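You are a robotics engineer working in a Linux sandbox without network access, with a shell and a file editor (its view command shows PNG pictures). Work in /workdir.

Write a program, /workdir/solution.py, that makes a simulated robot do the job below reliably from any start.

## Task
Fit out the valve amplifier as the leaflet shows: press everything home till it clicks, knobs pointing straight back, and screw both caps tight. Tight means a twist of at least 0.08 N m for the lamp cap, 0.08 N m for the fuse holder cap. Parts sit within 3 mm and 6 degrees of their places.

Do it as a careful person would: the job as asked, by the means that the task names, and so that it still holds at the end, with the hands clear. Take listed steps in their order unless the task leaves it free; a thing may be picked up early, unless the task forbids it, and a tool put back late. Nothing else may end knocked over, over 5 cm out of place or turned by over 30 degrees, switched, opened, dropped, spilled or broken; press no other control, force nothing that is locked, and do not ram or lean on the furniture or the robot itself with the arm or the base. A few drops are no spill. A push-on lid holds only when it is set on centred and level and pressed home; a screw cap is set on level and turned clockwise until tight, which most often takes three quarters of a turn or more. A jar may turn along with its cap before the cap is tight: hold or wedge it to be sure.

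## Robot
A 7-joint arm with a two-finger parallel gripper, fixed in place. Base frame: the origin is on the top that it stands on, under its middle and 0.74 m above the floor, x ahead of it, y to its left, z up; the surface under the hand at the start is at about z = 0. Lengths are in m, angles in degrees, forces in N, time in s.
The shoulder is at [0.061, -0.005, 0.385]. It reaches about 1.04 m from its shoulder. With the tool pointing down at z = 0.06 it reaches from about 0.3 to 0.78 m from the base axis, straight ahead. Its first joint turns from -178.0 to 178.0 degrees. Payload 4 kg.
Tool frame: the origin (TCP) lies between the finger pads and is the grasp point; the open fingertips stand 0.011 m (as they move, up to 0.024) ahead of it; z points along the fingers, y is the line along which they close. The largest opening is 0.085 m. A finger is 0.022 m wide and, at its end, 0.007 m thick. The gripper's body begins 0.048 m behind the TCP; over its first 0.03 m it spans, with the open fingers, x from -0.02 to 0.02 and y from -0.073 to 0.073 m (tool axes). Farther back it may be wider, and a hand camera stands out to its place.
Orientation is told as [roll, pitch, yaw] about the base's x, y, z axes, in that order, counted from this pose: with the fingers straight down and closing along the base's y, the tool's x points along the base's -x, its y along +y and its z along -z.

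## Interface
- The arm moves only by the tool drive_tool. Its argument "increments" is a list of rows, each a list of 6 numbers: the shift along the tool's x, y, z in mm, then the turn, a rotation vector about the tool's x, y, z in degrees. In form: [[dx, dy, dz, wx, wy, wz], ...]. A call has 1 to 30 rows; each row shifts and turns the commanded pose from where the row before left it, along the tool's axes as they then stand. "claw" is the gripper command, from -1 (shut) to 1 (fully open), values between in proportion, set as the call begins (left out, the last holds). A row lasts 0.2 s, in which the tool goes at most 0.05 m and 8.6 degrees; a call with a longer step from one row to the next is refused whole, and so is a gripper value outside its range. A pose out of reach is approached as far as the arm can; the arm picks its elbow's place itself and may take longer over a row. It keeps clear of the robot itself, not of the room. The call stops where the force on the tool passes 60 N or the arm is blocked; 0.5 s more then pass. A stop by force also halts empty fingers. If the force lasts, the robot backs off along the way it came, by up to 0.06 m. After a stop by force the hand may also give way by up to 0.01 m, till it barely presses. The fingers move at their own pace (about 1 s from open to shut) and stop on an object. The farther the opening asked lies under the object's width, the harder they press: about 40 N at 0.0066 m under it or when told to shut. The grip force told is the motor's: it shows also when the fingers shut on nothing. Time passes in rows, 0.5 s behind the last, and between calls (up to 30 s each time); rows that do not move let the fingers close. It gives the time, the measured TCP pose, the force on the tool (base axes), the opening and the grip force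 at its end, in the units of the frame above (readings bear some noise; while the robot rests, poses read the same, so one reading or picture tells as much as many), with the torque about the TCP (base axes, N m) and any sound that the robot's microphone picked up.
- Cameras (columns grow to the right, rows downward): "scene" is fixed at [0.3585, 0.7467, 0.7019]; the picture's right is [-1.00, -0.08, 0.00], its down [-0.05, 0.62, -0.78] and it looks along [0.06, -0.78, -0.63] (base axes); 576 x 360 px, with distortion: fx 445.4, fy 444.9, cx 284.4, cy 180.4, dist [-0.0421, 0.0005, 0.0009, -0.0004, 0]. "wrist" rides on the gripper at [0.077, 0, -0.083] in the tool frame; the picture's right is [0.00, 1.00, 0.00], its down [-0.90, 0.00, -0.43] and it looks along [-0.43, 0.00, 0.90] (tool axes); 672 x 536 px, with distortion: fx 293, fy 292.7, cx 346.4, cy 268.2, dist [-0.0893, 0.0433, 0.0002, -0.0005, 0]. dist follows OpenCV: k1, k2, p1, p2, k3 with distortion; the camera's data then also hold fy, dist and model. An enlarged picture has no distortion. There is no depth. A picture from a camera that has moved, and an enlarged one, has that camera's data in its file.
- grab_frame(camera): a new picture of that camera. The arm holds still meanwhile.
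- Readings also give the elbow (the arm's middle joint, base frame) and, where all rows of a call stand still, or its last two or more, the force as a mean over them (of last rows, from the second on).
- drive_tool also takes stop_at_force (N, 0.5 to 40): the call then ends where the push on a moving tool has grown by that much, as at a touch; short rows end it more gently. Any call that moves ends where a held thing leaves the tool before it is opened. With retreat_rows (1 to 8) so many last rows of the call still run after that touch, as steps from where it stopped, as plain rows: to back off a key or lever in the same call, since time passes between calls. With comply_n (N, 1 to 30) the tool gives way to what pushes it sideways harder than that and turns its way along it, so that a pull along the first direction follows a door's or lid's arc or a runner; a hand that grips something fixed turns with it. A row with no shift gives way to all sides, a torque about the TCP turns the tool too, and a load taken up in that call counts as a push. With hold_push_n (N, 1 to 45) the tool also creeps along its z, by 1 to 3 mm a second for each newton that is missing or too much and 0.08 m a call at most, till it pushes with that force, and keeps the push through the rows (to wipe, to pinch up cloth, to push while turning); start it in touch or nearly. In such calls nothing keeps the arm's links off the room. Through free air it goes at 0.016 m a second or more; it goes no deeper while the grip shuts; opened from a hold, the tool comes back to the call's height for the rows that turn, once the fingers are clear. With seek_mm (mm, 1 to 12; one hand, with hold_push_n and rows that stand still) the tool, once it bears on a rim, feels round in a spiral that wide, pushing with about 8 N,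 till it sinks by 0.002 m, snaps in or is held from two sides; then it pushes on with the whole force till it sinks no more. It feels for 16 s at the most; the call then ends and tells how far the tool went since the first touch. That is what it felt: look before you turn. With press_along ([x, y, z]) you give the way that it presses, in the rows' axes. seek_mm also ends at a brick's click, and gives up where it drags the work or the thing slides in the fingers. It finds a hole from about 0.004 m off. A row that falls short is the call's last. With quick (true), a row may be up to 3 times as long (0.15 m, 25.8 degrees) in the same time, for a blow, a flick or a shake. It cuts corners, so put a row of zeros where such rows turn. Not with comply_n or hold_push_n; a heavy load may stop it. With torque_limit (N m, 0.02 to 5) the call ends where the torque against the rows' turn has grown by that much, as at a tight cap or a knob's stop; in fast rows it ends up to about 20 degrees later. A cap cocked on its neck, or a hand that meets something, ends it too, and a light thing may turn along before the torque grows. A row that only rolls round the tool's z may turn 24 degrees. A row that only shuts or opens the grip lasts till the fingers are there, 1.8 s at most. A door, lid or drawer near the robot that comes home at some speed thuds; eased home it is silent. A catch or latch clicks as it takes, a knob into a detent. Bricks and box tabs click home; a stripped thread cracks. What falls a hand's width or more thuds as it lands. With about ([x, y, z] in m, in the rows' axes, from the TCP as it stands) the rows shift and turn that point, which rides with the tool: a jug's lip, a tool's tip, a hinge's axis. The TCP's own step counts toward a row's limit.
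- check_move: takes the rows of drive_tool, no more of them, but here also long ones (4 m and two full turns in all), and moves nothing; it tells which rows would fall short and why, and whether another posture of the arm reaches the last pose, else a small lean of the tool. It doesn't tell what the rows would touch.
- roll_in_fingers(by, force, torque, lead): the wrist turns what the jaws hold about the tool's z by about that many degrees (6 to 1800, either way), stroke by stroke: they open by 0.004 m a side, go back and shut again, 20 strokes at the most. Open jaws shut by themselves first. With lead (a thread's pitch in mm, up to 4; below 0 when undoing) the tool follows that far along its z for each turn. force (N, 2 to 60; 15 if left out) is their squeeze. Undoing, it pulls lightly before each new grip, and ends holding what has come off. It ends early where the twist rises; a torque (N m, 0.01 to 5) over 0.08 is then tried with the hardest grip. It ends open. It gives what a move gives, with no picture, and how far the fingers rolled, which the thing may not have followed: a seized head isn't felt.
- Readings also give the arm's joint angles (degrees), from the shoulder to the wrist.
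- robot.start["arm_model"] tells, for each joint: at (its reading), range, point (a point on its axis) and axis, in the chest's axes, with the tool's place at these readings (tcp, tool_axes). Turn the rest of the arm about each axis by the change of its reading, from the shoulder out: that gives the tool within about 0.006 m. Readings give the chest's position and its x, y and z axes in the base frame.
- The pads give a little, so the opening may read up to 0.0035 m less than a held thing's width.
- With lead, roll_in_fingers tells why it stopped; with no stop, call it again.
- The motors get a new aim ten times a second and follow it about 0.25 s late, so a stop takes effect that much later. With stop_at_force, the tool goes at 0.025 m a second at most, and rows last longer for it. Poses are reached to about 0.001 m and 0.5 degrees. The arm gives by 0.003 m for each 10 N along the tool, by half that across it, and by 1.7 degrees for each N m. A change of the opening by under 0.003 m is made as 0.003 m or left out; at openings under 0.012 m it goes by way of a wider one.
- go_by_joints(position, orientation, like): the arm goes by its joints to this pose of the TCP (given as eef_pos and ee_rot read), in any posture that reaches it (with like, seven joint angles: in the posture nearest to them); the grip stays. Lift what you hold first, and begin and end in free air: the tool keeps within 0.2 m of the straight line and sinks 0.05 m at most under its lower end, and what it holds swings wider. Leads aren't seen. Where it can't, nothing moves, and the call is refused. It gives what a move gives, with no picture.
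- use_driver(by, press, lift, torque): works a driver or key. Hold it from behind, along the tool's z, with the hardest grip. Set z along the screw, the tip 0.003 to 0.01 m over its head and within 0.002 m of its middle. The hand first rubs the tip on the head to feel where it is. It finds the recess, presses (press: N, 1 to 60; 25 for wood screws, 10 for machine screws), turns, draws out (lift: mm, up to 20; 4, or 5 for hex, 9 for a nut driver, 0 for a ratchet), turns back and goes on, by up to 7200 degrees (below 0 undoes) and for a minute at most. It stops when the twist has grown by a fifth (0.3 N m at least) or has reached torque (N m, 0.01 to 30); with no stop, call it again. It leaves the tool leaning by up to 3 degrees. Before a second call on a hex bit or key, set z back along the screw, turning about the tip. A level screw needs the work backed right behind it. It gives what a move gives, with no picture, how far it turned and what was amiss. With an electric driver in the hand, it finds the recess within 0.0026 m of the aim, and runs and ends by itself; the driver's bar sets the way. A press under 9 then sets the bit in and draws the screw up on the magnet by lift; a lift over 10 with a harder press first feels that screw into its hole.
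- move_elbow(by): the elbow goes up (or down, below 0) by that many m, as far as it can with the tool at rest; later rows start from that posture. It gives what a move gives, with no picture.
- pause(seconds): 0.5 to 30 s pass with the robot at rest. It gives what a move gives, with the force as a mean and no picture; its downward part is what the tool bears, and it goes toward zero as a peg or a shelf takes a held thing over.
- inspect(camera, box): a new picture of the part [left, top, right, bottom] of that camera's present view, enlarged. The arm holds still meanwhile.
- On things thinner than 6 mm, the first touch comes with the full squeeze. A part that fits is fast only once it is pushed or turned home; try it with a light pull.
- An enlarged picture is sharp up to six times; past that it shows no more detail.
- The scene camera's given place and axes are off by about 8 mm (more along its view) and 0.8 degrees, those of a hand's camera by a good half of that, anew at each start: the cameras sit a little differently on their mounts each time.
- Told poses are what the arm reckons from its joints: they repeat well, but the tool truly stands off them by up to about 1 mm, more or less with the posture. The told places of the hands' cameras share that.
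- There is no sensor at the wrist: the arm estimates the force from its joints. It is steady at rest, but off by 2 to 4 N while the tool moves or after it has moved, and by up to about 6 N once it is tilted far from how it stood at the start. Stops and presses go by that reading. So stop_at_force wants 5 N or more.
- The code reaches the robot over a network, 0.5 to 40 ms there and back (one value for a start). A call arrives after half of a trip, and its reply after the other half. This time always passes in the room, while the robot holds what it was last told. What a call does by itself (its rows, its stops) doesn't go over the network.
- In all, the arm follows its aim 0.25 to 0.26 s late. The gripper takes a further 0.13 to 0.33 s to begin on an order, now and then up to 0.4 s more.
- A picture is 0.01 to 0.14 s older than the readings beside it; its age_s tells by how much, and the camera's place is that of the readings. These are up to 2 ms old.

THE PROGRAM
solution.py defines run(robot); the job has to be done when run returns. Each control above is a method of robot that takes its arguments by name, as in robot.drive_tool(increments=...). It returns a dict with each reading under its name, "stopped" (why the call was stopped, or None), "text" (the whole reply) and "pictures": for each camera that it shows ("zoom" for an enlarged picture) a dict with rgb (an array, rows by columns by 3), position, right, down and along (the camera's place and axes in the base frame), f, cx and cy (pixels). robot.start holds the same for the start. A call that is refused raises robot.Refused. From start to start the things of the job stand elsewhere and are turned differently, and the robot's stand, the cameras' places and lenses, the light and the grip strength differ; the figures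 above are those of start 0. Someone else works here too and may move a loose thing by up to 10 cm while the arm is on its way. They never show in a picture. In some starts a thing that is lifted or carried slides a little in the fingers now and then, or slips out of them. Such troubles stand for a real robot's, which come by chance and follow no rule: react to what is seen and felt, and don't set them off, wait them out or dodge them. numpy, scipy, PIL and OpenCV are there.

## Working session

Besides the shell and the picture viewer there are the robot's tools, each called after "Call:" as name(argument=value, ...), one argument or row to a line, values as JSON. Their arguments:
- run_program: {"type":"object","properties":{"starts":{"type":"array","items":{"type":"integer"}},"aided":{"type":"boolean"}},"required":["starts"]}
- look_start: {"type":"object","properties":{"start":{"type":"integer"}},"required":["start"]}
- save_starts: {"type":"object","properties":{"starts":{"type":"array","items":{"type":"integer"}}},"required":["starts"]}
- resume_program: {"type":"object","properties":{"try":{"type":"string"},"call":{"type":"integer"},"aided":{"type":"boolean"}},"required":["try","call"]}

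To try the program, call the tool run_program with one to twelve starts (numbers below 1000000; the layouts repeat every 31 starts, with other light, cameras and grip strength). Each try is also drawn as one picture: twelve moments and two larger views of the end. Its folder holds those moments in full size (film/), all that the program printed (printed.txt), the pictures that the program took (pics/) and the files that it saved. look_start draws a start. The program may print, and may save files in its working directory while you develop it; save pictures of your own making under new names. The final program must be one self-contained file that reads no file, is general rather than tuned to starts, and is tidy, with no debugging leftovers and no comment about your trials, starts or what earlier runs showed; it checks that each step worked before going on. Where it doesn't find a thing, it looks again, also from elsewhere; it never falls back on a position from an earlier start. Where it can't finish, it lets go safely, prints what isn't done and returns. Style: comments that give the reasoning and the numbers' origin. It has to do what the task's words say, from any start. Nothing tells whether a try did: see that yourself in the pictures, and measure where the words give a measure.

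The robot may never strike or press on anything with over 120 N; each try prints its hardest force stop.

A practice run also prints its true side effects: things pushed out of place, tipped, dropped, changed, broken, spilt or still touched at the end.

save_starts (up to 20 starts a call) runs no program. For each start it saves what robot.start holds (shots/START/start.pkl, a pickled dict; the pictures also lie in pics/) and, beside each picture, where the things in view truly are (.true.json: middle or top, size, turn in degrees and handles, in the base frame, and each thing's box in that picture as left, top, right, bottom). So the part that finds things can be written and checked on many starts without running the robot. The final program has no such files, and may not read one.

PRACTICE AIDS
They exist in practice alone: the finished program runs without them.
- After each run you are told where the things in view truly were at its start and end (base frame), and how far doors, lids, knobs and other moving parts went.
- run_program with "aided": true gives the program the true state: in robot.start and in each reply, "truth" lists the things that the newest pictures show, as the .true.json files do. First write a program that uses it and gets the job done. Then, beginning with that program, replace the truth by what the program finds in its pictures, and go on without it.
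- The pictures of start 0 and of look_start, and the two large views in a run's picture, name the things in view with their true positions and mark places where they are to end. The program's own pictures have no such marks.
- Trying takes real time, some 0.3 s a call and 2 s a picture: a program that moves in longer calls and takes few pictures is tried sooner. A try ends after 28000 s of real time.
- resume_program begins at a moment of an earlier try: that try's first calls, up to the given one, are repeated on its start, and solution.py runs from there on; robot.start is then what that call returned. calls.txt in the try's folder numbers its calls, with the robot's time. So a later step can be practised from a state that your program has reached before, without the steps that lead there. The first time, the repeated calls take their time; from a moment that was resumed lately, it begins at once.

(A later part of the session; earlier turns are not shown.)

```bash
cd /workdir; cat src/70_survey.py src/90_job.py
```

```text
# --------------------------------------------------------------------------------------
# Surveying the bench
# --------------------------------------------------------------------------------------

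CALIBRATED, FIXTURE_SEEN = 0.55, 0.42  # shares of edges that tell a true fit from a chance one
WORTH_A_LOOK = 0.04  # the score below which a rough sighting is a chance one
CLOSE_RADIUS = 0.125  # of the ball that a close-up of an area takes in: a whole tray
# Large parts are sought first, so that they are not taken for small ones.
SEARCH_ORDER = (RECTIFIER, POWER, SHIELD, PREAMP, LAMP_CAP, KNOB, FUSE_CAP, BULB, FUSE)


class Surveyor:
    """Keeps the bench's record true to what the wrist camera sees."""

    def __init__(self, mover):
        self.mover, self.arm, self.bench = mover, mover.arm, mover.bench

    def find_chassis(self):
        """Finds the chassis from high up, calibrates the camera on it, and finds the leaflet."""
        bench = self.bench
        for side in (15, 55, -25, 95, -65):
            middle = SHOULDER * [1, 1, 0] + 0.3 * heading(side)
            with contextlib.suppress(Trouble):
                self.mover.look(middle, 0.62, slanted(5, side), dips=[-12])
            overview = self.arm.picture()
            pose, support = search_fixture([overview], CHASSIS, Plan(middle, 0.45, 3 * MM), bench.level)
            if support > FIXTURE_SEEN:
                bench.move(CHASSIS, pose)
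                if pictures := self.calibrate():
                    bench.leaflet = search_leaflet([overview] + pictures, bench.row()) or bench.leaflet
                    return
        raise Trouble("the chassis was not found")

    def calibrate(self):
        """Rolling the tool shows the camera's offset across it, leaning shows the offset along it.
        Gives the pictures taken, or None if they don't agree."""
        bench, row, pictures, tools = self.bench, self.bench.row(), [], []
        for along, slant, side, roll in ((-60, 30, 180, -100), (0, 10, 0, -100), (60, 30, 0, 0),
                                         (0, 22, -90, 0), (-60, 30, 180, 100), (60, 25, 0, 100)):
            point = row.place(np.array([along, -15, CHASSIS.top]) * MM)
            sides = row.yaw + side + np.array([0, -30, 30, -60, 60])
            spins = bearing(point - SHOULDER) + 180 + roll + np.array([0, -20, 20, -40, 40])
            with contextlib.suppress(Trouble):
                self.mover.look(point, 0.28, slanted(slant, sides), spins)
                pictures.append(self.arm.picture())
                tools.append(self.arm.tool)
        if len(pictures) < 4:
            return None
        mount_error, pose, support = calibrate(pictures, bench.poses[CHASSIS], bench.part_solids())
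        if support < CALIBRATED:
            return None
        bench.move(CHASSIS, pose)
        bench.level = pose.pos[2]
        plate = np.vstack([picture.colours(CHASSIS.face(pose)) for picture in pictures])
        self.arm.align(stacked(tools), stacked([picture.told for picture in pictures]))
        self.arm.calibration.mount_error = mount_error
        self.arm.calibration.plate_rgb = tuple(np.median(plate, 0))
        return pictures

    def views(self, point, radius, distance, slant, bearings, wide=True):
        """Wide pictures and close-ups of the ball about a point, from each of the bearings."""
        wides, closes = [], []
        for side in bearings:
            try:
                self.mover.look(point, distance, slanted(slant, side + np.array([0, -20, 20])))
            except Dropped:
                raise
            except Trouble:
                continue
            wides += [self.arm.picture()] if wide else []
            closes.append(self.arm.close_up(point, radius))
        return wides, closes

    def missing(self):
        """How many parts of each kind are not accounted for."""
        known = self.bench.parts + [self.mover.load] * bool(self.mover.load)
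        return (collections.Counter(seat.kind for seat in SEATS)
                - collections.Counter(part.kind for part in known))

    def places(self):
        """Where to look for things: beside the chassis's ends, on it, and then all around it."""
        bench = self.bench
        for fixture, x in ((RACK, -0.32), (TRAY, 0.32)):
            yield bench.poses[fixture].pos if fixture in bench.poses else bench.row().place([x, 0, 0])
        around = [(way * x, y) for x, y in ((0.5, -0.1), (0.3, -0.22), (0.3, 0.25)) for way in (1, -1)]
        for x, y in [(0, 0)] + around:
            point = bench.row().place([x, y, 0])
            out = (point - SHOULDER) * [1, 1, 0]
            yield point + unit(out) * max(0, 0.25 - norm(out))  # nearer, the arm hides too much

    def search(self, first=None, needed=None, side=45):
        """Looks at one area after another till a part of the needed kind is known, or all parts."""
        areas = []
        for point in itertools.chain([] if first is None else [first], self.places()):
            if areas and (not self.missing() or self.bench.loose(needed)):
                break
            if all(norm((point - plan.middle)[:2]) > 0.05 for _, plan in areas):
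                areas += self.study(point, side)
            if RACK in self.bench.poses and TRAY in self.bench.poses:
                self.find_strays([area for area in areas if area[0]])
                areas = [([], plan) for _, plan in areas]

    def study(self, point, side):
        """Looks at an area from four sides, beginning with this one, and checks the fixtures and the
        parts that belong there. Gives a list of the areas looked at: their pictures and their plans."""
        bench = self.bench
        point = np.r_[point[:2], bench.level + 0.015]
        sides = bench.row().yaw + side + np.arange(0, 360, 90)
        wide, close = self.views(point, CLOSE_RADIUS, 0.31, 19, sides)
        plan = Plan(point, 0.26, 2 * MM)
        if len(wide) < 2:
            return []
        moved = [fixture for fixture in (CHASSIS, RACK, TRAY) if self.locate(fixture, plan, wide, close)]
        for part in [part for part in bench.parts if not part.seat]:
            pictures = sharpest(close, part.middle)
            if len(pictures) > 2 and not self.confirm(part, pictures, lean=2):
                bench.parts.remove(part)
        for fixture in (RACK, TRAY):
            if fixture in bench.poses and norm((bench.poses[fixture].pos - point)[:2]) < 0.05:
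                self.check_store(fixture, close)
        areas = [(wide + close, plan)]
        for fixture in moved:
            if norm((bench.poses[fixture].pos - point)[:2]) >= 0.05:
                areas += self.study(bench.poses[fixture].pos, side)
        return areas

    def locate(self, fixture, plan, wide, close):
        """Updates a fixture's pose if the pictures should show it. Tells whether it is newly there."""
        bench, old = self.bench, self.bench.poses.get(fixture)
        if old and norm((old.pos - plan.middle)[:2]) > 0.12 + max(fixture.size) / 2 * MM:
            return False
        others = [solid for other, pose in bench.poses.items() if other is not fixture
                  for solid in other.solids(pose)] + bench.part_solids()
        pose, support = fit_fixture(wide, fixture, old, others) if old else (None, 0)
        anew = support < FIXTURE_SEEN or face_share(wide, fixture, pose) < 0.4
        if anew:
            pose, support = search_fixture(wide, fixture, plan, bench.level, others)
            if support < FIXTURE_SEEN:
                if fixture is CHASSIS:
                    self.find_chassis()
                return False
            if old and abs(wrap(pose.yaw - old.yaw)) > 90:  # the outline is alike both ways round
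                pose = pose @ HALF_TURN
        if norm((pose.pos - plan.middle)[:2]) < 0.05:
            pose = fit_fixture(close, fixture, pose, others, shift=1)[0]
        bench.move(fixture, pose)
        return anew

    def check_store(self, fixture, pictures):
        """Looks for missing parts where they are kept. On first sight these also show which way
        round the fixture stands."""
        bench, trials = self.bench, []
        first_sight = not any(part.kind is seat.kind for part in bench.parts
                              for seat in STORES if seat.fixture is fixture)
        for pose in [bench.poses[fixture], bench.poses[fixture] @ HALF_TURN][:1 + first_sight]:
            bench.poses[fixture] = pose
            seats = [seat for seat in STORES
                     if seat.fixture is fixture and self.missing()[seat.kind] and bench.vacant(seat)]
            # Parts lean a little in their holes, the slimmer the more.
            trials.append((pose, [fit_part(pictures, seat.kind, bench.place(seat, seat.home), bench.things(),
                                           lean=0.3 + (seat.mouth - seat.home) / seat.kind.radius)
                                  for seat in seats]))
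        bench.poses[fixture], sightings = max(trials, key=lambda trial: sum(s.score for s in trial[1]))
        for sighting in sorted(sightings, key=lambda s: -s.certainty):
            # Fits to empty places in a store stay under 0.15, those to parts in them reach 0.4.
            if sighting.certainty > 0.28 and self.missing()[sighting.part.kind]:
                bench.parts.append(sighting.part)
                self.read_pointer(sighting.part, pictures)

    def find_strays(self, areas):
        """Finds missing parts anywhere in the areas, then notes what else lies there."""
        bench = self.bench
        for kind in SEARCH_ORDER:
            if not self.missing()[kind]:
                continue
            sightings = [s for area in areas for s in TintMap(*area, bench).sightings(kind)]
            for sighting in sorted(sightings, key=lambda s: -s.score)[:self.missing()[kind] + 2]:
                taken = distance_to(bench.part_solids(), sighting.part.middle) < 0
                if self.missing()[kind] and sighting.score > WORTH_A_LOOK and not taken:
                    self.examine(sighting.part)
        for pictures, plan in areas:
            tint_map = TintMap(pictures, plan, bench)
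            bench.clutter = [old for old in bench.clutter if norm(old.plan.middle - plan.middle) > 0.1]
            bench.clutter.append(Clutter(tint_map))
            bench.bare |= tint_map.bare()

    def close_views(self, part):
        """Close-ups of a part toward both its ends and from its side, or else from higher up,
        till three show it clear of the cloth."""
        along = bearing(part.pose.axis) if part.lying else self.bench.row().yaw
        pictures, hull = [], part.pose.place(part.kind.hull)
        for slant, side in ((35, 0), (35, 90), (35, 180), (35, 270), (16, 290), (16, 160), (16, 70), (16, 0)):
            if sum(picture.veiled(hull).mean() < 0.3 for picture in pictures) < 3:
                pictures += self.views(part.middle, 0.02 + part.kind.length / 2 * MM, 0.29 - slant * MM,
                                       slant, [along + side], wide=False)[1]
        return pictures

    def examine(self, part):
        """Takes close looks at what may be a part, and notes it if it is one."""
        pictures, others, sighting = self.close_views(part), self.bench.things(), Sighting(part, 0, 0)
        for _ in range(2):  # from a poor start, the fit needs a second round
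            if sighting.certainty < 0.6:
                sighting = fit_either_way(pictures, part.kind, sighting.part.pose, self.bench, others,
                                          thorough=True)
        if sighting.certainty > 0.46 and len(pictures) > 1:  # a plug in the cable case reaches 0.42
            part = sighting.part
            if part.kind.hole:
                part.pose = max(part.pose, end_for_end(part.kind, part.pose),
                                key=lambda pose: hole_shown(pictures, part.kind, pose, others))
            self.bench.parts.append(part)
            self.read_pointer(part, pictures)

    def check_seat(self, seat):
        """Notes a part that has got into its seat unseen, as by slipping out of the fingers there."""
        bench = self.bench
        pictures = self.close_views(Part(seat.kind, bench.place(seat, seat.snug)))
        sighting = max((fit_part(pictures, seat.kind, bench.place(seat, height), bench.things(), 1, 1.5, 2)
                        for height in np.arange(seat.home, seat.snug + 8, 3)), key=lambda s: s.score)
        if sighting.sure:
            sighting.part.seat = seat
            bench.parts.append(sighting.part)
            self.read_pointer(sighting.part, pictures)

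    def confirm(self, part, pictures, **spreads):
        """Whether the pictures show a known part about where it should be; refines its pose if so."""
        sighting = fit_part(pictures, part.kind, part.pose, self.bench.things(part), **spreads)
        if sighting.sure:
            part.pose = sighting.part.pose
            self.read_pointer(part, pictures)
        return sighting.sure

    def glance(self, part, **spreads):
        """The same from where the hand is or, if something stands in the way, from where nothing does.
        A part that isn't seen from several sides either is struck from the record."""
        points = part.pose.place(part.kind.hull)
        points, others = points[points[:, 2] > part.middle[2]], self.bench.things(part)
        if in_sight(others, points, self.arm.camera.pos).mean() < 0.6:
            ways = np.vstack([slanted(slant, range(0, 360, 30)) for slant in (10, 25)])
            shares = np.array([in_sight(others, points, part.middle + 0.25 * way).mean() for way in ways])
            self.mover.look(part.middle, 0.25, ways[shares > shares.max() - 0.1], dips=[-14])
        picture = self.arm.close_up(part.middle, 0.015 + part.kind.length / 2 * MM)
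        if not (self.confirm(part, [picture], **spreads)
                or self.confirm(part, self.close_views(part), shift=3, rise=1, lean=3, swing=8)):
            self.bench.parts.remove(part)
            raise Trouble(f"the {part.kind.name} is not where it should be", part.middle)

    @staticmethod
    def read_pointer(part, pictures):
        if part.kind is KNOB:
            poses = (along_pointer(picture, part.pose) for picture in sharpest(pictures, part.top))
            part.pose = next(filter(None, poses), part.pose)


# --------------------------------------------------------------------------------------
# The job
# --------------------------------------------------------------------------------------

POINTER_WITHIN = 5.0  # degrees: the task's 6, less the error of measuring


class Job:
    MOST_MOVES = 24  # for one seat, retries included

    def __init__(self, robot):
        self.arm, self.bench = Arm(robot), Bench()
        self.mover, self.planner = Mover(self.arm, self.bench), Planner(self.bench)
        self.surveyor = Surveyor(self.mover)
        self.handler = Handler(self.surveyor, self.planner)
        self.plans = []  # functions that give the goals for the part in the hand, try by try
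        self.done = []

    def run(self):
        self.surveyor.find_chassis()
        self.surveyor.search()
        for seat in SEATS:
            self.fill(seat)
            self.done.append(seat)

    def fill(self, seat):
        """Makes one move after another till the seat's part is in it and fast."""
        trouble, self.planner.failed, self.planner.detours = None, [], 0
        for _ in range(self.MOST_MOVES):
            try:
                if trouble:
                    last, trouble = trouble, None
                    self.recover(last, seat)
                elif self.mover.load:
                    self.unload()
                elif part := self.bench.occupant(seat):
                    if self.fasten(part):
                        return
                else:
                    self.fetch(seat)
            except Trouble as error:
                print(f"{seat.kind.name}: {error}")
                trouble = error
                if isinstance(error, Dropped):
                    self.mover.load = None
        raise Hopeless(f"gave up on the {seat.kind.name}")

    def recover(self, trouble, seat):
        if not self.mover.load and self.arm.width < 0.06:
            self.mover.rise()
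            self.arm.open_to(FULLY_OPEN)
        if self.mover.load:
            self.handler.measure_held()
        if trouble.place is None:
            return
        at_seat = norm((trouble.place - self.bench.place(seat, 0).pos)[:2]) < 0.07
        if at_seat and self.surveyor.missing()[seat.kind] and not self.bench.occupant(seat):
            self.mover.rise()
            self.surveyor.check_seat(seat)
            if self.bench.occupant(seat):
                return
        self.surveyor.search(trouble.place, seat.kind)

    def fetch(self, seat):
        for side in (45, 0, 22):  # each search looks from other sides
            if not self.bench.loose(seat.kind):
                self.surveyor.search(needed=seat.kind, side=side)
        if not self.bench.loose(seat.kind):
            raise Hopeless(f"no {seat.kind.name} is to be seen")
        planner = self.planner
        transfer = planner.choose(seat)
        if not transfer:
            place = self.bench.loose(seat.kind)[0].middle
            raise Trouble(f"the fingers cannot get at the {seat.kind.name}", place)
        if transfer.goals:
            self.handler.pick(transfer)
            self.plans = [lambda: transfer.goals]
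            if transfer.goals[0].seat is seat:  # a second try, wherever the chassis may be by then
                self.plans.append(lambda: planner.seat_goals(seat))
            else:
                planner.detours += 1
        else:
            self.handler.drag(transfer)

    def unload(self):
        """Puts the held part where it was meant to go. If that has failed, the part may have been
        misjudged, so it is put down anywhere and examined afresh."""
        if self.plans:
            self.handler.put(self.plans.pop(0)())
        else:
            held = self.handler.held()
            part = self.handler.put(self.planner.standing_goals(held) + self.planner.lying_goals(held))
            self.bench.parts.remove(part)
            self.surveyor.examine(part)

    def fasten(self, part):
        """Does the next thing that a seated part needs; tells whether it needs no more."""
        seat, handler = part.seat, self.handler
        if seat.kind in CAPS:
            if not handler.screw_tight(part):
                raise Trouble("the cap does not get tight")
        elif seat.snug > seat.home and not part.clicked:
            handler.press_on_top(part)
            if not part.clicked:  # it counts as loose again, so it is taken out and set in anew
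                part.seat = None
                raise Trouble(f"the {seat.kind.name} does not click", part.middle)
        else:
            return self.check_pointer(part) if seat.kind is KNOB else True
        part.pose = Pose(self.bench.place(seat, seat.home).pos, part.pose.rot)
        if seat.kind is KNOB or not part.clicked:
            self.surveyor.glance(part, shift=0.5, rise=1)
        return seat.kind in CAPS

    def check_pointer(self, part):
        """A knob that points amiss counts as loose again, so that it is pulled off and put on anew."""
        if abs(wrap(self.bench.place(part.seat, 0).yaw - part.pose.yaw)) > POINTER_WITHIN:
            part.seat, part.clicked = None, False
        return part.clicked

    def finish(self):
        """Leaves nothing in the hand, and the hand well clear."""
        self.plans = []
        for step in (self.unload, self.handler.put_down_here):
            if self.mover.load:
                with contextlib.suppress(Trouble):
                    step()
        with contextlib.suppress(Trouble):
            self.mover.rise(0.25)
        for seat in SEATS:
            if seat not in self.done:
                print(f"not done: the {seat.kind.name} at {seat.at}")


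def run(robot):
    job = Job(robot)
    try:
        job.run()
    except (Trouble, Hopeless) as trouble:
        print(trouble)
    job.finish()
```

```bash
cd /workdir; cat src/80_handling.py; cat dev/dev.py
```

```text
# --------------------------------------------------------------------------------------
# Handling parts
# --------------------------------------------------------------------------------------

TOUCH, DRAGGING = 7.0, 6.0  # N; the force reading wanders by up to 4 N while the arm moves
# Parts slide in the fingers from about 35 N on, so harder pushes are made on their tops. These
# grow in small steps, for the hand jolts when a part snaps home.
PUSHES_IN_HAND, PUSHES_ON_TOP = (16, 26), (20, 26, 32, 38, 45)
THREAD_PITCH, THREAD_ANGLE = 0.75 * MM, 1050  # both caps get tight after about three turns
MOST_STROKES = 40
# Pads that slip on a tight cap creep off it, by up to 1 mm in 8 degrees, so the last strokes begin
# short. They grow while the twist is in doubt, for longer ones show it better.
LAST_STROKES = 42
TIGHT = 0.16  # N m, as the mean of four strokes: the task's 0.08, and twice that mean's error


class Handler:
    """Takes parts, puts them down, presses them home and turns them."""

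    def __init__(self, surveyor, planner):
        self.surveyor, self.planner = surveyor, planner
        self.mover, self.arm, self.bench = surveyor.mover, surveyor.arm, surveyor.bench
        self.width = 0.0  # of the part in the hand

    def opening(self, tool, width, part):
        """The widest opening, up to 6 mm a side, that brings the fingers no nearer to other things."""
        widths = width + 2 * np.arange(LEAST_MARGIN, 6.1 * MM, MM)
        tools = tool.shifted(np.zeros((len(widths), 3)))
        gaps = hand_gaps(self.bench.solids(part) + self.bench.clutter, tools, widths, 3 * MM, -np.inf)
        return widths[gaps > gaps[0] - 0.3 * MM].max()

    @staticmethod
    def stand_off(tool, part):
        """From a grip, the way to where the fingers are well over the part; in the pads' plane."""
        closing = tool.rot[:, 1]
        way = unit(UP - closing[2] * closing)
        top = part.pose.place(part.kind.hull)[:, 2].max()
        return way * max(0.04, top + 0.022 - tool.place([0, 0, tip_reach(0)])[2]) / way[2]

    def approach(self, tool, way):
        """Goes to `way` off a pose of the tool, which counts as failed if the arm can't get there."""
        try:
            self.mover.travel(tool.shifted(way))
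        except Trouble:
            self.planner.failed.append(tool)
            raise

    def feel_to(self, tool, way):
        """Comes along `way` to a pose that should be free, ready to stop at a touch."""
        arm = self.arm
        for short, step in ((12, 5), (5, 4), (0, 3)):  # each leg makes up the last one's error
            pose = tool.shifted(short * MM * unit(way))
            if arm.glide(pose, step * MM, stop_at_force=TOUCH) and norm(arm.tool.pos - pose.pos) > 2.5 * MM:
                arm.glide(tool.shifted(way), 0.01)
                self.planner.failed.append(tool)
                raise Trouble("the fingers met something", tool.pos)

    def sound(self, tool, part):
        """A slim part that lies there leaves the fingertips no room for the 1 mm that heights are
        off, so they feel for what it lies on. Corrects the part's height and the hand's."""
        arm, bench, hand = self.arm, self.bench, self.mover.balls()
        drops = np.arange(0, 4.6, 0.1) * MM
        gap = drops[clearance(bench.slabs(), tool.shifted(-np.outer(drops, UP)), hand) < 0].min(initial=1)
        if gap == 1 or clearance(bench.solids(part), tool.shifted(-UP * gap)[None], hand)[0] < -0.2 * MM:
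            return
        arm.glide(tool.shifted(-UP * (gap + 4 * MM)), 1.5 * MM, stop_at_force=TOUCH)
        error = np.clip(arm.tool.pos[2] + gap - tool.pos[2], -2.5 * MM, 2.5 * MM)
        resting = bench.lay_down(part.kind, part.middle, bearing(part.pose.axis))
        rise = Part(part.kind, resting).middle[2] + error - part.middle[2]
        part.pose = part.pose.shifted(UP * rise)
        # A little deeper than planned is surer, but the tips reach out by 0.4 mm as they shut.
        arm.settle(tool.shifted(UP * max(rise - MM, error - gap + 0.4 * MM)))

    def grip(self, tool, width, part):
        """Shuts the fingers on a part, and checks by their opening that they hold it."""
        opening = self.arm.width
        self.arm.open_to(width - 13 * MM)  # the full squeeze, but they cannot snap shut on losing it
        if not -3.5 * MM < self.arm.width - width < 2.5 * MM:  # the pads give by up to 3.5 mm
            self.arm.open_to(opening)
            self.arm.glide(self.arm.tool.shifted(self.stand_off(tool, part)), 0.01)
            self.planner.failed.append(tool)
            raise Trouble(f"the fingers did not get hold of the {part.kind.name}", part.middle)

    def hover(self, transfer, opening):
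        """Goes over a part and checks its place. Gives the tool's pose on it, and the way out."""
        part, before = transfer.part, transfer.part.pose
        tool = before @ transfer.grip
        way = self.stand_off(tool, part)
        self.arm.open_to(opening)
        self.approach(tool, way)
        self.surveyor.glance(part, rise=0.15, lean=0.3, swing=3)
        if norm(part.pose.pos - before.pos) > 3 * MM:
            raise Trouble(f"the {part.kind.name} has shifted")
        if not self.arm.is_at(tool.shifted(way)):
            self.approach(tool, way)
        tool = tool.turned(least_turn(before.axis, part.pose.axis), before.pos)
        return tool.shifted(part.pose.pos - before.pos), way

    def drag(self, transfer):
        """The fingertips grip better than the bench does, so the part goes along with them."""
        arm, part = self.arm, transfer.part
        tool, way = self.hover(transfer, transfer.width)
        self.feel_to(tool.shifted(UP * MM), way)
        arm.push_down(DRAGGING, rest=6)
        rows = straight_way(arm.tool, arm.tool.shifted(transfer.drag), 0.004)
        arm.push_down(DRAGGING, list(rows), stop_at_force=15)
        arm.glide(arm.tool.shifted(way), 0.01)
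        part.pose = part.pose.shifted(transfer.drag)
        self.planner.failed.append(tool)  # in case that it has stayed behind
        self.surveyor.glance(part, shift=3, swing=10)

    def pick(self, transfer):
        arm, part = self.arm, transfer.part
        tool, way = self.hover(transfer, self.opening(part.pose @ transfer.grip, transfer.width, part))
        self.feel_to(tool, way)
        if part.lying:
            self.sound(tool, part)
        self.grip(tool, transfer.width, part)
        self.bench.parts.remove(part)
        self.mover.load = self.centred(Part(part.kind, arm.tool.inverse() @ part.pose))
        self.width = transfer.width
        arm.glide(arm.tool.shifted(UP * 0.02), 0.005)
        self.check_held()

    @staticmethod
    def centred(load):
        """The pads draw a part to their middle, and square to them."""
        along = abs(load.pose.axis[1]) > 0.7
        square = load.pose.axis * ([0, 1, 0] if along else [1, 0, 1])
        load.pose = load.pose.turned(least_turn(load.pose.axis, square), load.middle)
        load.pose = load.pose.shifted(-Y * load.middle[1])
        return load

    def check_held(self):
        if self.arm.width < self.width - 4 * MM:
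            raise Dropped("the part slipped out of the fingers", self.arm.tool.pos)

    def measure_held(self):
        """Looks at how the part now sits in the fingers."""
        arm, load = self.arm, self.mover.load
        self.check_held()
        if abs(load.pose.axis[1]) > 0.7:  # held by its ends, which the pads hide
            return
        picture = arm.close_up(arm.tool.place(load.middle), 0.012 + load.kind.length / 2 * MM, 0.5 * MM)
        height = load.pose.local(UP * (tip_reach(self.width) - 5 * MM))[2]
        sighting = fit_held(picture, load, np.clip(height, 0, load.kind.length * MM), self.bench.things())
        part = sighting.part if sighting.certainty > 0.3 else self.held()  # it is known to be there
        self.surveyor.read_pointer(part, [picture])
        load.pose = arm.tool.inverse() @ part.pose

    def aim(self, tool, goal):
        """The pose nearest to this one of the tool that has the held part right at the goal."""
        load = self.mover.load
        if goal.keyed:
            return goal.pose @ load.pose.inverse()
        tool = tool.turned(least_turn((tool @ load.pose).axis, goal.pose.axis), tool.pos)
        return tool.shifted(goal.pose.pos - (tool @ load.pose).pos)

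    def held(self):
        return Part(self.mover.load.kind, self.arm.tool @ self.mover.load.pose)

    def put(self, goals):
        """Brings the held part to the best of the goals, lets go of it there, and gives it."""
        arm = self.arm
        goal, tool = self.planner.placing(self.mover.load, self.width, goals)
        clicks = arm.clicks
        if goal.seat:
            self.insert(goal, tool)
        else:
            self.set_down(goal, tool)
        part = self.held()
        if goal.seat:  # it drops in as far as it goes by itself, or stays where it was pushed
            part.clicked = arm.clicks > clicks
            foot = (part.pose.pos[2] - self.bench.level) / MM
            height = goal.seat.home if part.clicked else np.clip(foot + 1, goal.seat.home, goal.seat.snug)
            upright = part.pose.turned(least_turn(part.pose.axis, UP), part.pose.pos)
            part.pose = Pose(self.bench.place(goal.seat, height).pos, upright.rot)
            part.seat = goal.seat if goal.seat.fixture is CHASSIS else None
        self.release(part)
        return part

    def put_down_here(self):
        """As a last resort, lowers the held part onto whatever is below it."""
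        arm = self.arm
        arm.glide(arm.tool.shifted(UP * (self.bench.level - arm.tool.pos[2])), 0.005, stop_at_force=TOUCH)
        self.release(self.held())

    def release(self, part):
        arm, tool = self.arm, self.arm.tool
        arm.open_to(self.opening(tool, self.width, None))
        self.mover.load = None
        self.bench.parts.append(part)
        arm.glide(tool.shifted(self.stand_off(tool, part)), 0.01)
        if part.kind is KNOB or not part.clicked:  # a click tells more than a picture does
            self.surveyor.glance(part, shift=1.5, rise=1 if part.seat else 0.15, lean=2, swing=6)

    def set_down(self, goal, tool):
        arm = self.arm
        self.approach(tool, UP * 0.025)
        self.measure_held()
        tool = self.aim(tool, goal)
        if not arm.glide(tool.shifted(UP * 5 * MM), 0.005, stop_at_force=TOUCH):
            arm.glide(tool.shifted(-UP * 5 * MM), 0.002, stop_at_force=TOUCH)
        if arm.tool.pos[2] > tool.pos[2] + 5 * MM:
            raise Trouble("something is in the way", goal.pose.pos)

    def refit(self, fixture):
        """Checks a fixture's place from close by, for it is loose. Gives the change in its pose."""
        bench, old, held = self.bench, self.bench.poses[fixture], self.held()
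        others = bench.part_solids() + held.kind.solids(held.pose)
        pose, support = fit_fixture([self.arm.picture()], fixture, old, others, 1.5)
        if support < 0.9 * FIXTURE_SEEN:  # the hand hides some of it
            raise Trouble(f"the {fixture.name} is not where it was", self.arm.tool.pos)
        bench.move(fixture, pose)
        return pose @ old.inverse()

    def insert(self, goal, tool):
        """Lowers the held part into or onto a seat, and pushes it home if it has a click."""
        arm, seat = self.arm, goal.seat
        depth, slim = (goal.pose.pos[2] - self.bench.level) / MM, seat.kind in SLIM

        def aimed(height):
            return self.aim(tool, goal).shifted(UP * (height - depth) * MM)

        def foot():
            return (self.held().pose.pos[2] - self.bench.level) / MM

        def is_in():
            aside = norm((self.held().pose.pos - goal.pose.pos)[:2]) / MM
            needed = seat.mouth - seat.kind.length / 6 if slim else min(seat.snug + 2, seat.mouth - 1)
            return (foot() < needed and aside < 4.5
                    and angle_between(self.held().pose.axis, UP) < 12)

        def push_home():
            """Tells whether it is safe to let go: a valve that stays up may be on the socket's rim."""
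            if goal.keyed:
                self.true_pointer(seat)
            return (depth > seat.snug - 0.1
                    or self.push_till_click(PUSHES_IN_HAND, lambda: foot() < seat.home - 2)
                    or foot() < seat.mouth - 5)

        self.approach(tool, UP * (seat.mouth + 14 - depth) * MM)
        self.measure_held()
        if seat.fixture is CHASSIS:
            goal = Goal(self.refit(CHASSIS) @ goal.pose, seat=seat)
        # Feeling for the hole would swivel a slim part in the fingers. That is rather set down anew,
        # each time shifted along the pads, the one way in which its place is unsure.
        along_pads = unit(np.cross(tool.rot[:, 1], UP))
        for count, shift in enumerate((0, 0, 1.7, -1.7, 3.4, -3.4) if slim else (0, 0, 0), 1):
            for over in (8, 3):
                arm.glide(aimed(seat.mouth + over).shifted(shift * MM * along_pads), 0.004)
            down = aimed(max(depth, seat.snug) - 0.5).shifted(shift * MM * along_pads)
            arm.glide(down, 0.003, stop_at_force=TOUCH)
            if not is_in() and not slim:
                arm.push_down(10, rest=2, seek_mm=3)
            if is_in() and slim:  # the hand also sinks if the part gives way in the fingers
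                self.measure_held()
            if is_in() and (push_home() or count == 3):  # by then it is rather a stiff fit
                return
            arm.glide(arm.tool.shifted(UP * (seat.mouth + 12 - foot()) * MM), 0.005)
            self.measure_held()
        raise Trouble(f"the {seat.kind.name} does not go in")

    def true_pointer(self, seat):
        """A knob that has clicked home no longer turns, so it is trued while loose on its shaft."""
        arm, snug = self.arm, self.bench.place(seat, seat.snug)
        for _ in range(3):
            picture = arm.close_up(snug.place([0, 0, 0.01]), 0.02, 0.5 * MM)
            knob = fit_part([picture], KNOB, snug, [], shift=0.7, rise=1, lean=1.5).part
            seen = along_pointer(picture, knob.pose)
            error = wrap(snug.yaw - seen.yaw) if seen else 0.0
            if abs(error) < 1.2:
                break
            arm.glide(arm.tool.turned(about(UP, np.clip(error, -15, 15)), snug.pos))
        self.mover.load.pose = arm.tool.inverse() @ snug

    def push_till_click(self, forces, too_deep):
        arm, clicks = self.arm, self.arm.clicks
        for force in forces:
            arm.push_down(force, rest=4)
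            if arm.clicks > clicks or too_deep():
                break
        arm.push_down(3, rest=3)  # the arm is springy: ease off before letting go
        return arm.clicks > clicks

    def press_on_top(self, part):
        """Presses a seated part home with the shut fingertips."""
        arm = self.arm
        tilt, spin = grid([0, 8, -8, 15, -15, 22, -22, 30, -30, 37, -37], SPINS)
        # On a flat top, a leaning fingertip bears with its lower edge; that goes over the middle.
        aside = 9 * MM * np.sign(tilt) * (part.kind.radii[-1] > 5)
        tools = (Pose(part.top, about(UP, spin) @ POINTING_DOWN @ about(Y, tilt))
                 @ Pose(np.outer(aside, X) - UP * tip_reach(0)))
        cost = self.planner.rate(tools, 0.0, part) + 4 * tilt_cost(tilt)
        if not np.isfinite(cost.min()):
            raise Trouble(f"the fingers cannot reach the top of the {part.kind.name}")
        tool = tools[cost.argmin()]
        arm.open_to(0)
        self.approach(tool, UP * 0.03)
        self.feel_to(tool.shifted(UP * 4 * MM), UP * 0.026)
        sunk = tool.pos[2] - (part.seat.snug - part.seat.home + 3) * MM
        arm.glide(tool.shifted(-UP * 4 * MM), 0.002, stop_at_force=TOUCH)
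        part.clicked = self.push_till_click(PUSHES_ON_TOP, lambda: arm.tool.pos[2] < sunk)
        arm.glide(tool.shifted(UP * 0.045), 0.01)

    def screw_tight(self, part):
        """Screws a cap on, stroke by stroke, till the fingers slip on it.

        The tool leans where it must, so each stroke swings it about the cap's axis. The torque
        reading is off by 0.1 N m or so after a move, but steady at rest, so the twist on the cap is
        what it loses when the fingers open. Slipping pads give 0.2 to 0.4 N m."""
        arm, axis = self.arm, self.bench.place(part.seat, 0).pos
        start, width, sweep = self.planner.stroke(part, 105)
        way = self.stand_off(start, part)
        opening = min(self.opening(start.turned(about(UP, -sweep * share), axis), width, part)
                      for share in (0, 0.5, 1))
        arm.open_to(opening)
        self.approach(start, way)
        self.feel_to(start, way)
        twists = []

        def swung(tool, first, last):
            angles = np.linspace(first, last, int(np.ceil(abs(last - first) / 7)) + 1)[1:]
            return [tool.turned(about(UP, -angle), axis) for angle in angles]

        def torque():
            return arm.reading["ft_torque"][2] + np.cross(arm.tool.pos - axis, arm.reading["ft_force"])[2]

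        for count in range(MOST_STROKES):
            angle = min(sweep, max(THREAD_ANGLE - part.turned, LAST_STROKES + 7 * len(twists)))
            part.turned += angle
            self.grip(start, width, part)
            if count:
                arm.follow(swung(start, 0, angle))
            else:  # pressed down at first, so that the thread takes
                arm.push_down(6, swung(arm.tool, 0, angle))
                arm.push_down(2, rest=2)
            gripping = torque()
            arm.open_to(opening)
            if part.turned > THREAD_ANGLE:  # any earlier, a twist is a chance reading
                twists.append(gripping - torque())
            else:
                start = start.shifted(-UP * THREAD_PITCH * angle / 360)
            if tight := len(twists) >= 4 and np.mean(twists[-4:]) > TIGHT:
                break
            arm.follow(swung(start, angle, 0))
            arm.settle(start, 0.6 * MM)
        arm.glide(arm.tool.shifted(way), 0.01)
        return tight




# ---------------- development wrapper ----------------
import pickle, time, sys, traceback
TN={'knob':'amplifier knob','fuse':'mains fuse','bulb':'pilot bulb','shield':'valve shield','rectifier':'rectifier valve'}
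class Spy:
    def __init__(s, robot):
        s.r=robot; s.start=robot.start; s.Refused=robot.Refused; s.n=0; s.f=open('log.txt','w'); s.e=open('ev.txt','w'); s.last=robot.start; s.truth=[]; s.widths={}; s.truths={}
    def ev(s,*a):
        print(s.n,'t%.0f'%s.last['time'],*a,file=s.e,flush=True); print('   #',*a,file=s.f,flush=True)
    def __getattr__(s,name):
        def call(**k):
            s.n+=1
            try: r=getattr(s.r,name)(**k)
            except s.Refused as e:
                print(s.n,name,'REFUSED',e,file=s.f); raise
            if name in('grab_frame','inspect'):
                s.truth=r.get('truth',[]); s.widths[s.n]=s.last['width']; s.truths[s.n]=s.truth; print(s.n,name,file=s.f)
            elif 'eef_pos' in r:
                s.last=r
                kk={a:(b if a!='increments' else len(b)) for a,b in k.items() if a not in('like','position','orientation','press_along')}
                kk=' '.join('%s=%s'%(a[:5],round(b,2)) for a,b in kk.items())
                print(s.n,name[:5],kk,'t',r['time'],np.round(np.array(r['eef_pos'])*1e3,1).tolist(),np.round(r['ee_rot']).astype(int).tolist(),'F',r['ft_force'],'Tz',r['ft_torque'][2],'w',round(r['width']*1e3,1),round(r['gripper_force']),'q',[round(x) for x in r['joint angles']],r.get('heard') or '',(r['stopped'] or '')[:70],file=s.f,flush=True)
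                if r.get('heard') and 'snap' not in str(r['heard']): s.ev('HEARD',r['heard'])
                if r['stopped'] and 'as was asked' not in r['stopped']: s.ev('STOP',r['stopped'][:110])
            return r
        return call
def mm(v): return '(%s)'%' '.join('%.1f'%x for x in np.asarray(v)*1e3)
def pdesc(p): return '%s %s %s'%(p.kind.name,'(%d %d %d)'%tuple(p.middle*1e3),'up%.0f'%angle_between(p.pose.axis,UP) if p.upright else 'LY%.0f/%.0f'%(bearing(p.pose.axis),angle_between(p.pose.axis,UP)))
def terr(R,p):
    T=[t for t in R.truth if t['name']==TN.get(p.kind.name,p.kind.name)]
    if not T: return ''
    t=min(T,key=lambda t:norm(t['centre']-p.middle)); d=p.middle-t['centre']
    return 'T%s/%s'%(mm(d),t['tilt']) if norm(d)<0.03 else ''
def snap(job,name):
    b=job.bench; pk=lambda P:(np.array(P.pos),np.array(P.rot)); c=job.arm.calibration
    pickle.dump(dict(parts=[(p.kind.name,pk(p.pose),SEATS.index(p.seat) if p.seat else None) for p in b.parts],poses={f.name:pk(p) for f,p in b.poses.items()},
      clutter=[(c_.plan.middle,c_.level,c_.aside) for c_ in b.clutter],level=b.level,bare=b.bare,leaflet=b.leaflet and pk(b.leaflet),err=pk(c.mount_error),mount=pk(c.mount),plate=c.plate_rgb,widths=job.arm.robot.widths,truths=job.arm.robot.truths if name=='end' else {},
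      load=(job.mover.load.kind.name,pk(job.mover.load.pose)) if job.mover.load else None,tool=pk(job.arm.tool),failed=[pk(p) for p in job.planner.failed]),open(name+'.pkl','wb'))
def hook(owner,name,after=None,before=None):
    f=getattr(owner,name) if not isinstance(owner,dict) else owner[name]
    def g(*a,**k):
        c=before(*a,**k) if before else None
        r=f(*a,**k)
        if after: after(r,c,*a,**k)
        return r
    if isinstance(owner,dict): owner[name]=g
    else: setattr(owner,name,g)
def run(robot):
    R=Spy(robot); job=Job(R); G=globals(); last={}; ev=R.ev; cpu=time.process_time(); troubles=[]
    def keep(key): return lambda r,c,*a,**k: last.__setitem__(key,r)
    for n in('fit_part','fit_either_way','fit_held','fit_fixture','along_pointer'): hook(G,n,keep(n))
    sc=lambda s:'%d/%d'%(s.edges*100,s.tints*100)
    hook(G,'calibrate',lambda r,c,*a:ev('calib',mm(r[0].pos),rotvec_of(r[0].rot).round(2),'chassis',mm(r[1].pos),'%.1f s%.2f'%(r[1].yaw,r[2])))
    hook(Arm,'align',lambda r,c,s,*a:ev('align',mm(s.offset),mm(s.calibration.mount.pos)))
    hook(Surveyor,'study',lambda r,c,s,p,side:ev('study',mm(p[:2]),'missing',{k.name:n for k,n in s.missing().items()}))
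    hook(Surveyor,'locate',lambda r,c,s,f,*a:r and ev('located',f.name,mm(s.bench.poses[f].pos),'%.1f'%s.bench.poses[f].yaw))
    hook(Surveyor,'examine',lambda r,c,s,p:ev('examine',pdesc(last['fit_either_way'].part),sc(last['fit_either_way']),'ok' if last['fit_either_way'].sure else 'NO',terr(R,last['fit_either_way'].part)))
    hook(Surveyor,'search',lambda r,c,*a,**k:snap(job,'s%04d'%R.n))
    hook(Surveyor,'confirm',lambda r,c,s,p,P,**k:(len(P)==1 or not r or 'shift' in k) and ev(' glance%s'%(len(P) if len(P)>1 else ''),p.kind.name,sc(last['fit_part']),'d',mm(last['fit_part'].part.pose.pos-c.pos),'a%.1f'%angle_between(c.axis,last['fit_part'].part.pose.axis),'z%.1f'%(p.pose.pos[2]*1e3),
         ('ptr %.1f%s'%(wrap(p.pose.yaw-job.bench.poses[CHASSIS].yaw-90),'' if last.get('along_pointer') else '?')) if p.kind is KNOB else '',terr(R,p),'' if r else 'FAIL'),lambda s,p,P,**k:p.pose)
    def tdesc(T):
        if not T: return None
        tool=T.part.pose@T.grip
        if not T.goals: return '%s c%.1f DRAG %s tilt%.0f'%(pdesc(T.part),T.cost,mm(T.drag),angle_between(tool.axis,-UP))
        g=T.goals[0]
        return '%s c%.1f %sa%.0f h%.0f tilt%.0f -> %s'%(pdesc(T.part),T.cost,'END ' if abs(T.grip.rot[2,1])>.7 else '',angle_between(T.grip.axis,-UP),T.grip.place([0,0,tip_reach(T.width)])[2]*1e3,angle_between(tool.axis,-UP),'seat' if g.seat and g.seat.fixture is CHASSIS else 'stand' if g.pose.axis[2]>.7 else 'lay')
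    def planned(r,c,*a,**k):
        ev('PLAN',tdesc(r),'cpu%.0f'%(time.process_time()-c))
        if not r or r.cost>6: snap(job,'p%04d'%R.n)
    for n in('choose',): hook(Planner,n,planned,lambda *a,**k:time.process_time())
    hook(Planner,'stroke',lambda r,c,*a:ev(' stroke tilt%.0f sweep%.0f'%(angle_between(r[0].axis,-UP),r[2])))
    hook(Handler,'grip',lambda r,c,s,tool,w,p:p.seat or ev(' grip w%.1f/%.1f f%.0f'%(s.arm.width*1e3,w*1e3,s.arm.reading['gripper_force']),'off',mm(tool.local(s.arm.tool.pos))))
    hook(Handler,'sound',lambda r,c,s,tool,p:ev(' sound dz%.1f tool%.1f'%((p.middle[2]-c)*1e3,(s.arm.tool.pos[2]-tool.pos[2])*1e3)),lambda s,tool,p:p.middle[2])
    def held(r,c,s,**k):
        if 'fit_held' not in last: return
        S=last.pop('fit_held'); d=(s.arm.tool@c).inverse()@S.part.pose
        ev(' held',sc(S),'d',mm(S.part.pose.pos-(s.arm.tool@c).pos),'a%.1f'%angle_between(d.axis,UP),('spin%.1f%s'%((c.inverse()@s.mover.load.pose).yaw,'' if last.get('along_pointer') else '?')) if S.part.kind is KNOB else '','TAKEN' if norm(c.pos-s.mover.load.pose.pos)>1e-5 else '',terr(R,S.part))
    hook(Handler,'measure_held',held,lambda s,**k:s.mover.load.pose)
    hook(Handler,'refit',lambda r,c,s,f:ev(' refit s%.2f'%last['fit_fixture'][1],mm((r@c).pos-c.pos),'%.2f'%r.yaw),lambda s,f:s.bench.poses[f])
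    hook(Handler,'insert',lambda r,c,s,g,t:ev(' inserted foot',mm(s.held().pose.pos-s.bench.place(g.seat,0).pos),'clicks',s.arm.clicks-c),lambda s,*a:s.arm.clicks)
    hook(Handler,'press_on_top',lambda r,c,s,p:ev(' top press',p.clicked))
    hook(Handler,'true_pointer',lambda r,c,s,seat:ev(' trued by %.1f'%wrap(s.arm.tool.yaw-c),'left',last['along_pointer'] and round(wrap(last['along_pointer'].yaw-s.bench.place(seat,0).yaw),1)),lambda s,seat:s.arm.tool.yaw)
    hook(Mover,'cross_over',lambda r,c,s,g,q,f:r or ev(' NOCROSS',mm(g.pos),'tilt%.0f'%angle_between(g.axis,-UP),q.round(),s.arm.joints.round()))
    hook(Handler,'screw_tight',lambda r,c,s,p:ev(' screwed',r))
    def rec(s,t,seat): ev('TROUBLE',t); troubles.append('%d:%s'%(R.n,str(t)[:40])); snap(job,'t%04d'%R.n)
    hook(Job,'recover',None,rec)
    hook(Job,'fill',None,lambda s,seat:ev('== seat',SEATS.index(seat),seat.kind.name))
    G['print']=lambda *a,**k:__import__('builtins').print(*a,**k) if 'file' in k else None
    try:
        try: experiment(job,R) if "experiment" in G else job.run()
        except (Trouble,Hopeless) as t: ev('GAVE UP',t)
        job.finish()
    except Exception: ev('EXC',traceback.format_exc()); sys.stdout.write(traceback.format_exc()[-400:])
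    snap(job,'end'); del G['print']
    print('done',len(job.done),'t%.0f'%R.last['time'],'cpu%.0f'%(time.process_time()-cpu),'calls',R.n,'rss',__import__('resource').getrusage(0).ru_maxrss//1024,len(troubles),'troubles',' | '.join(troubles[:3]))
```

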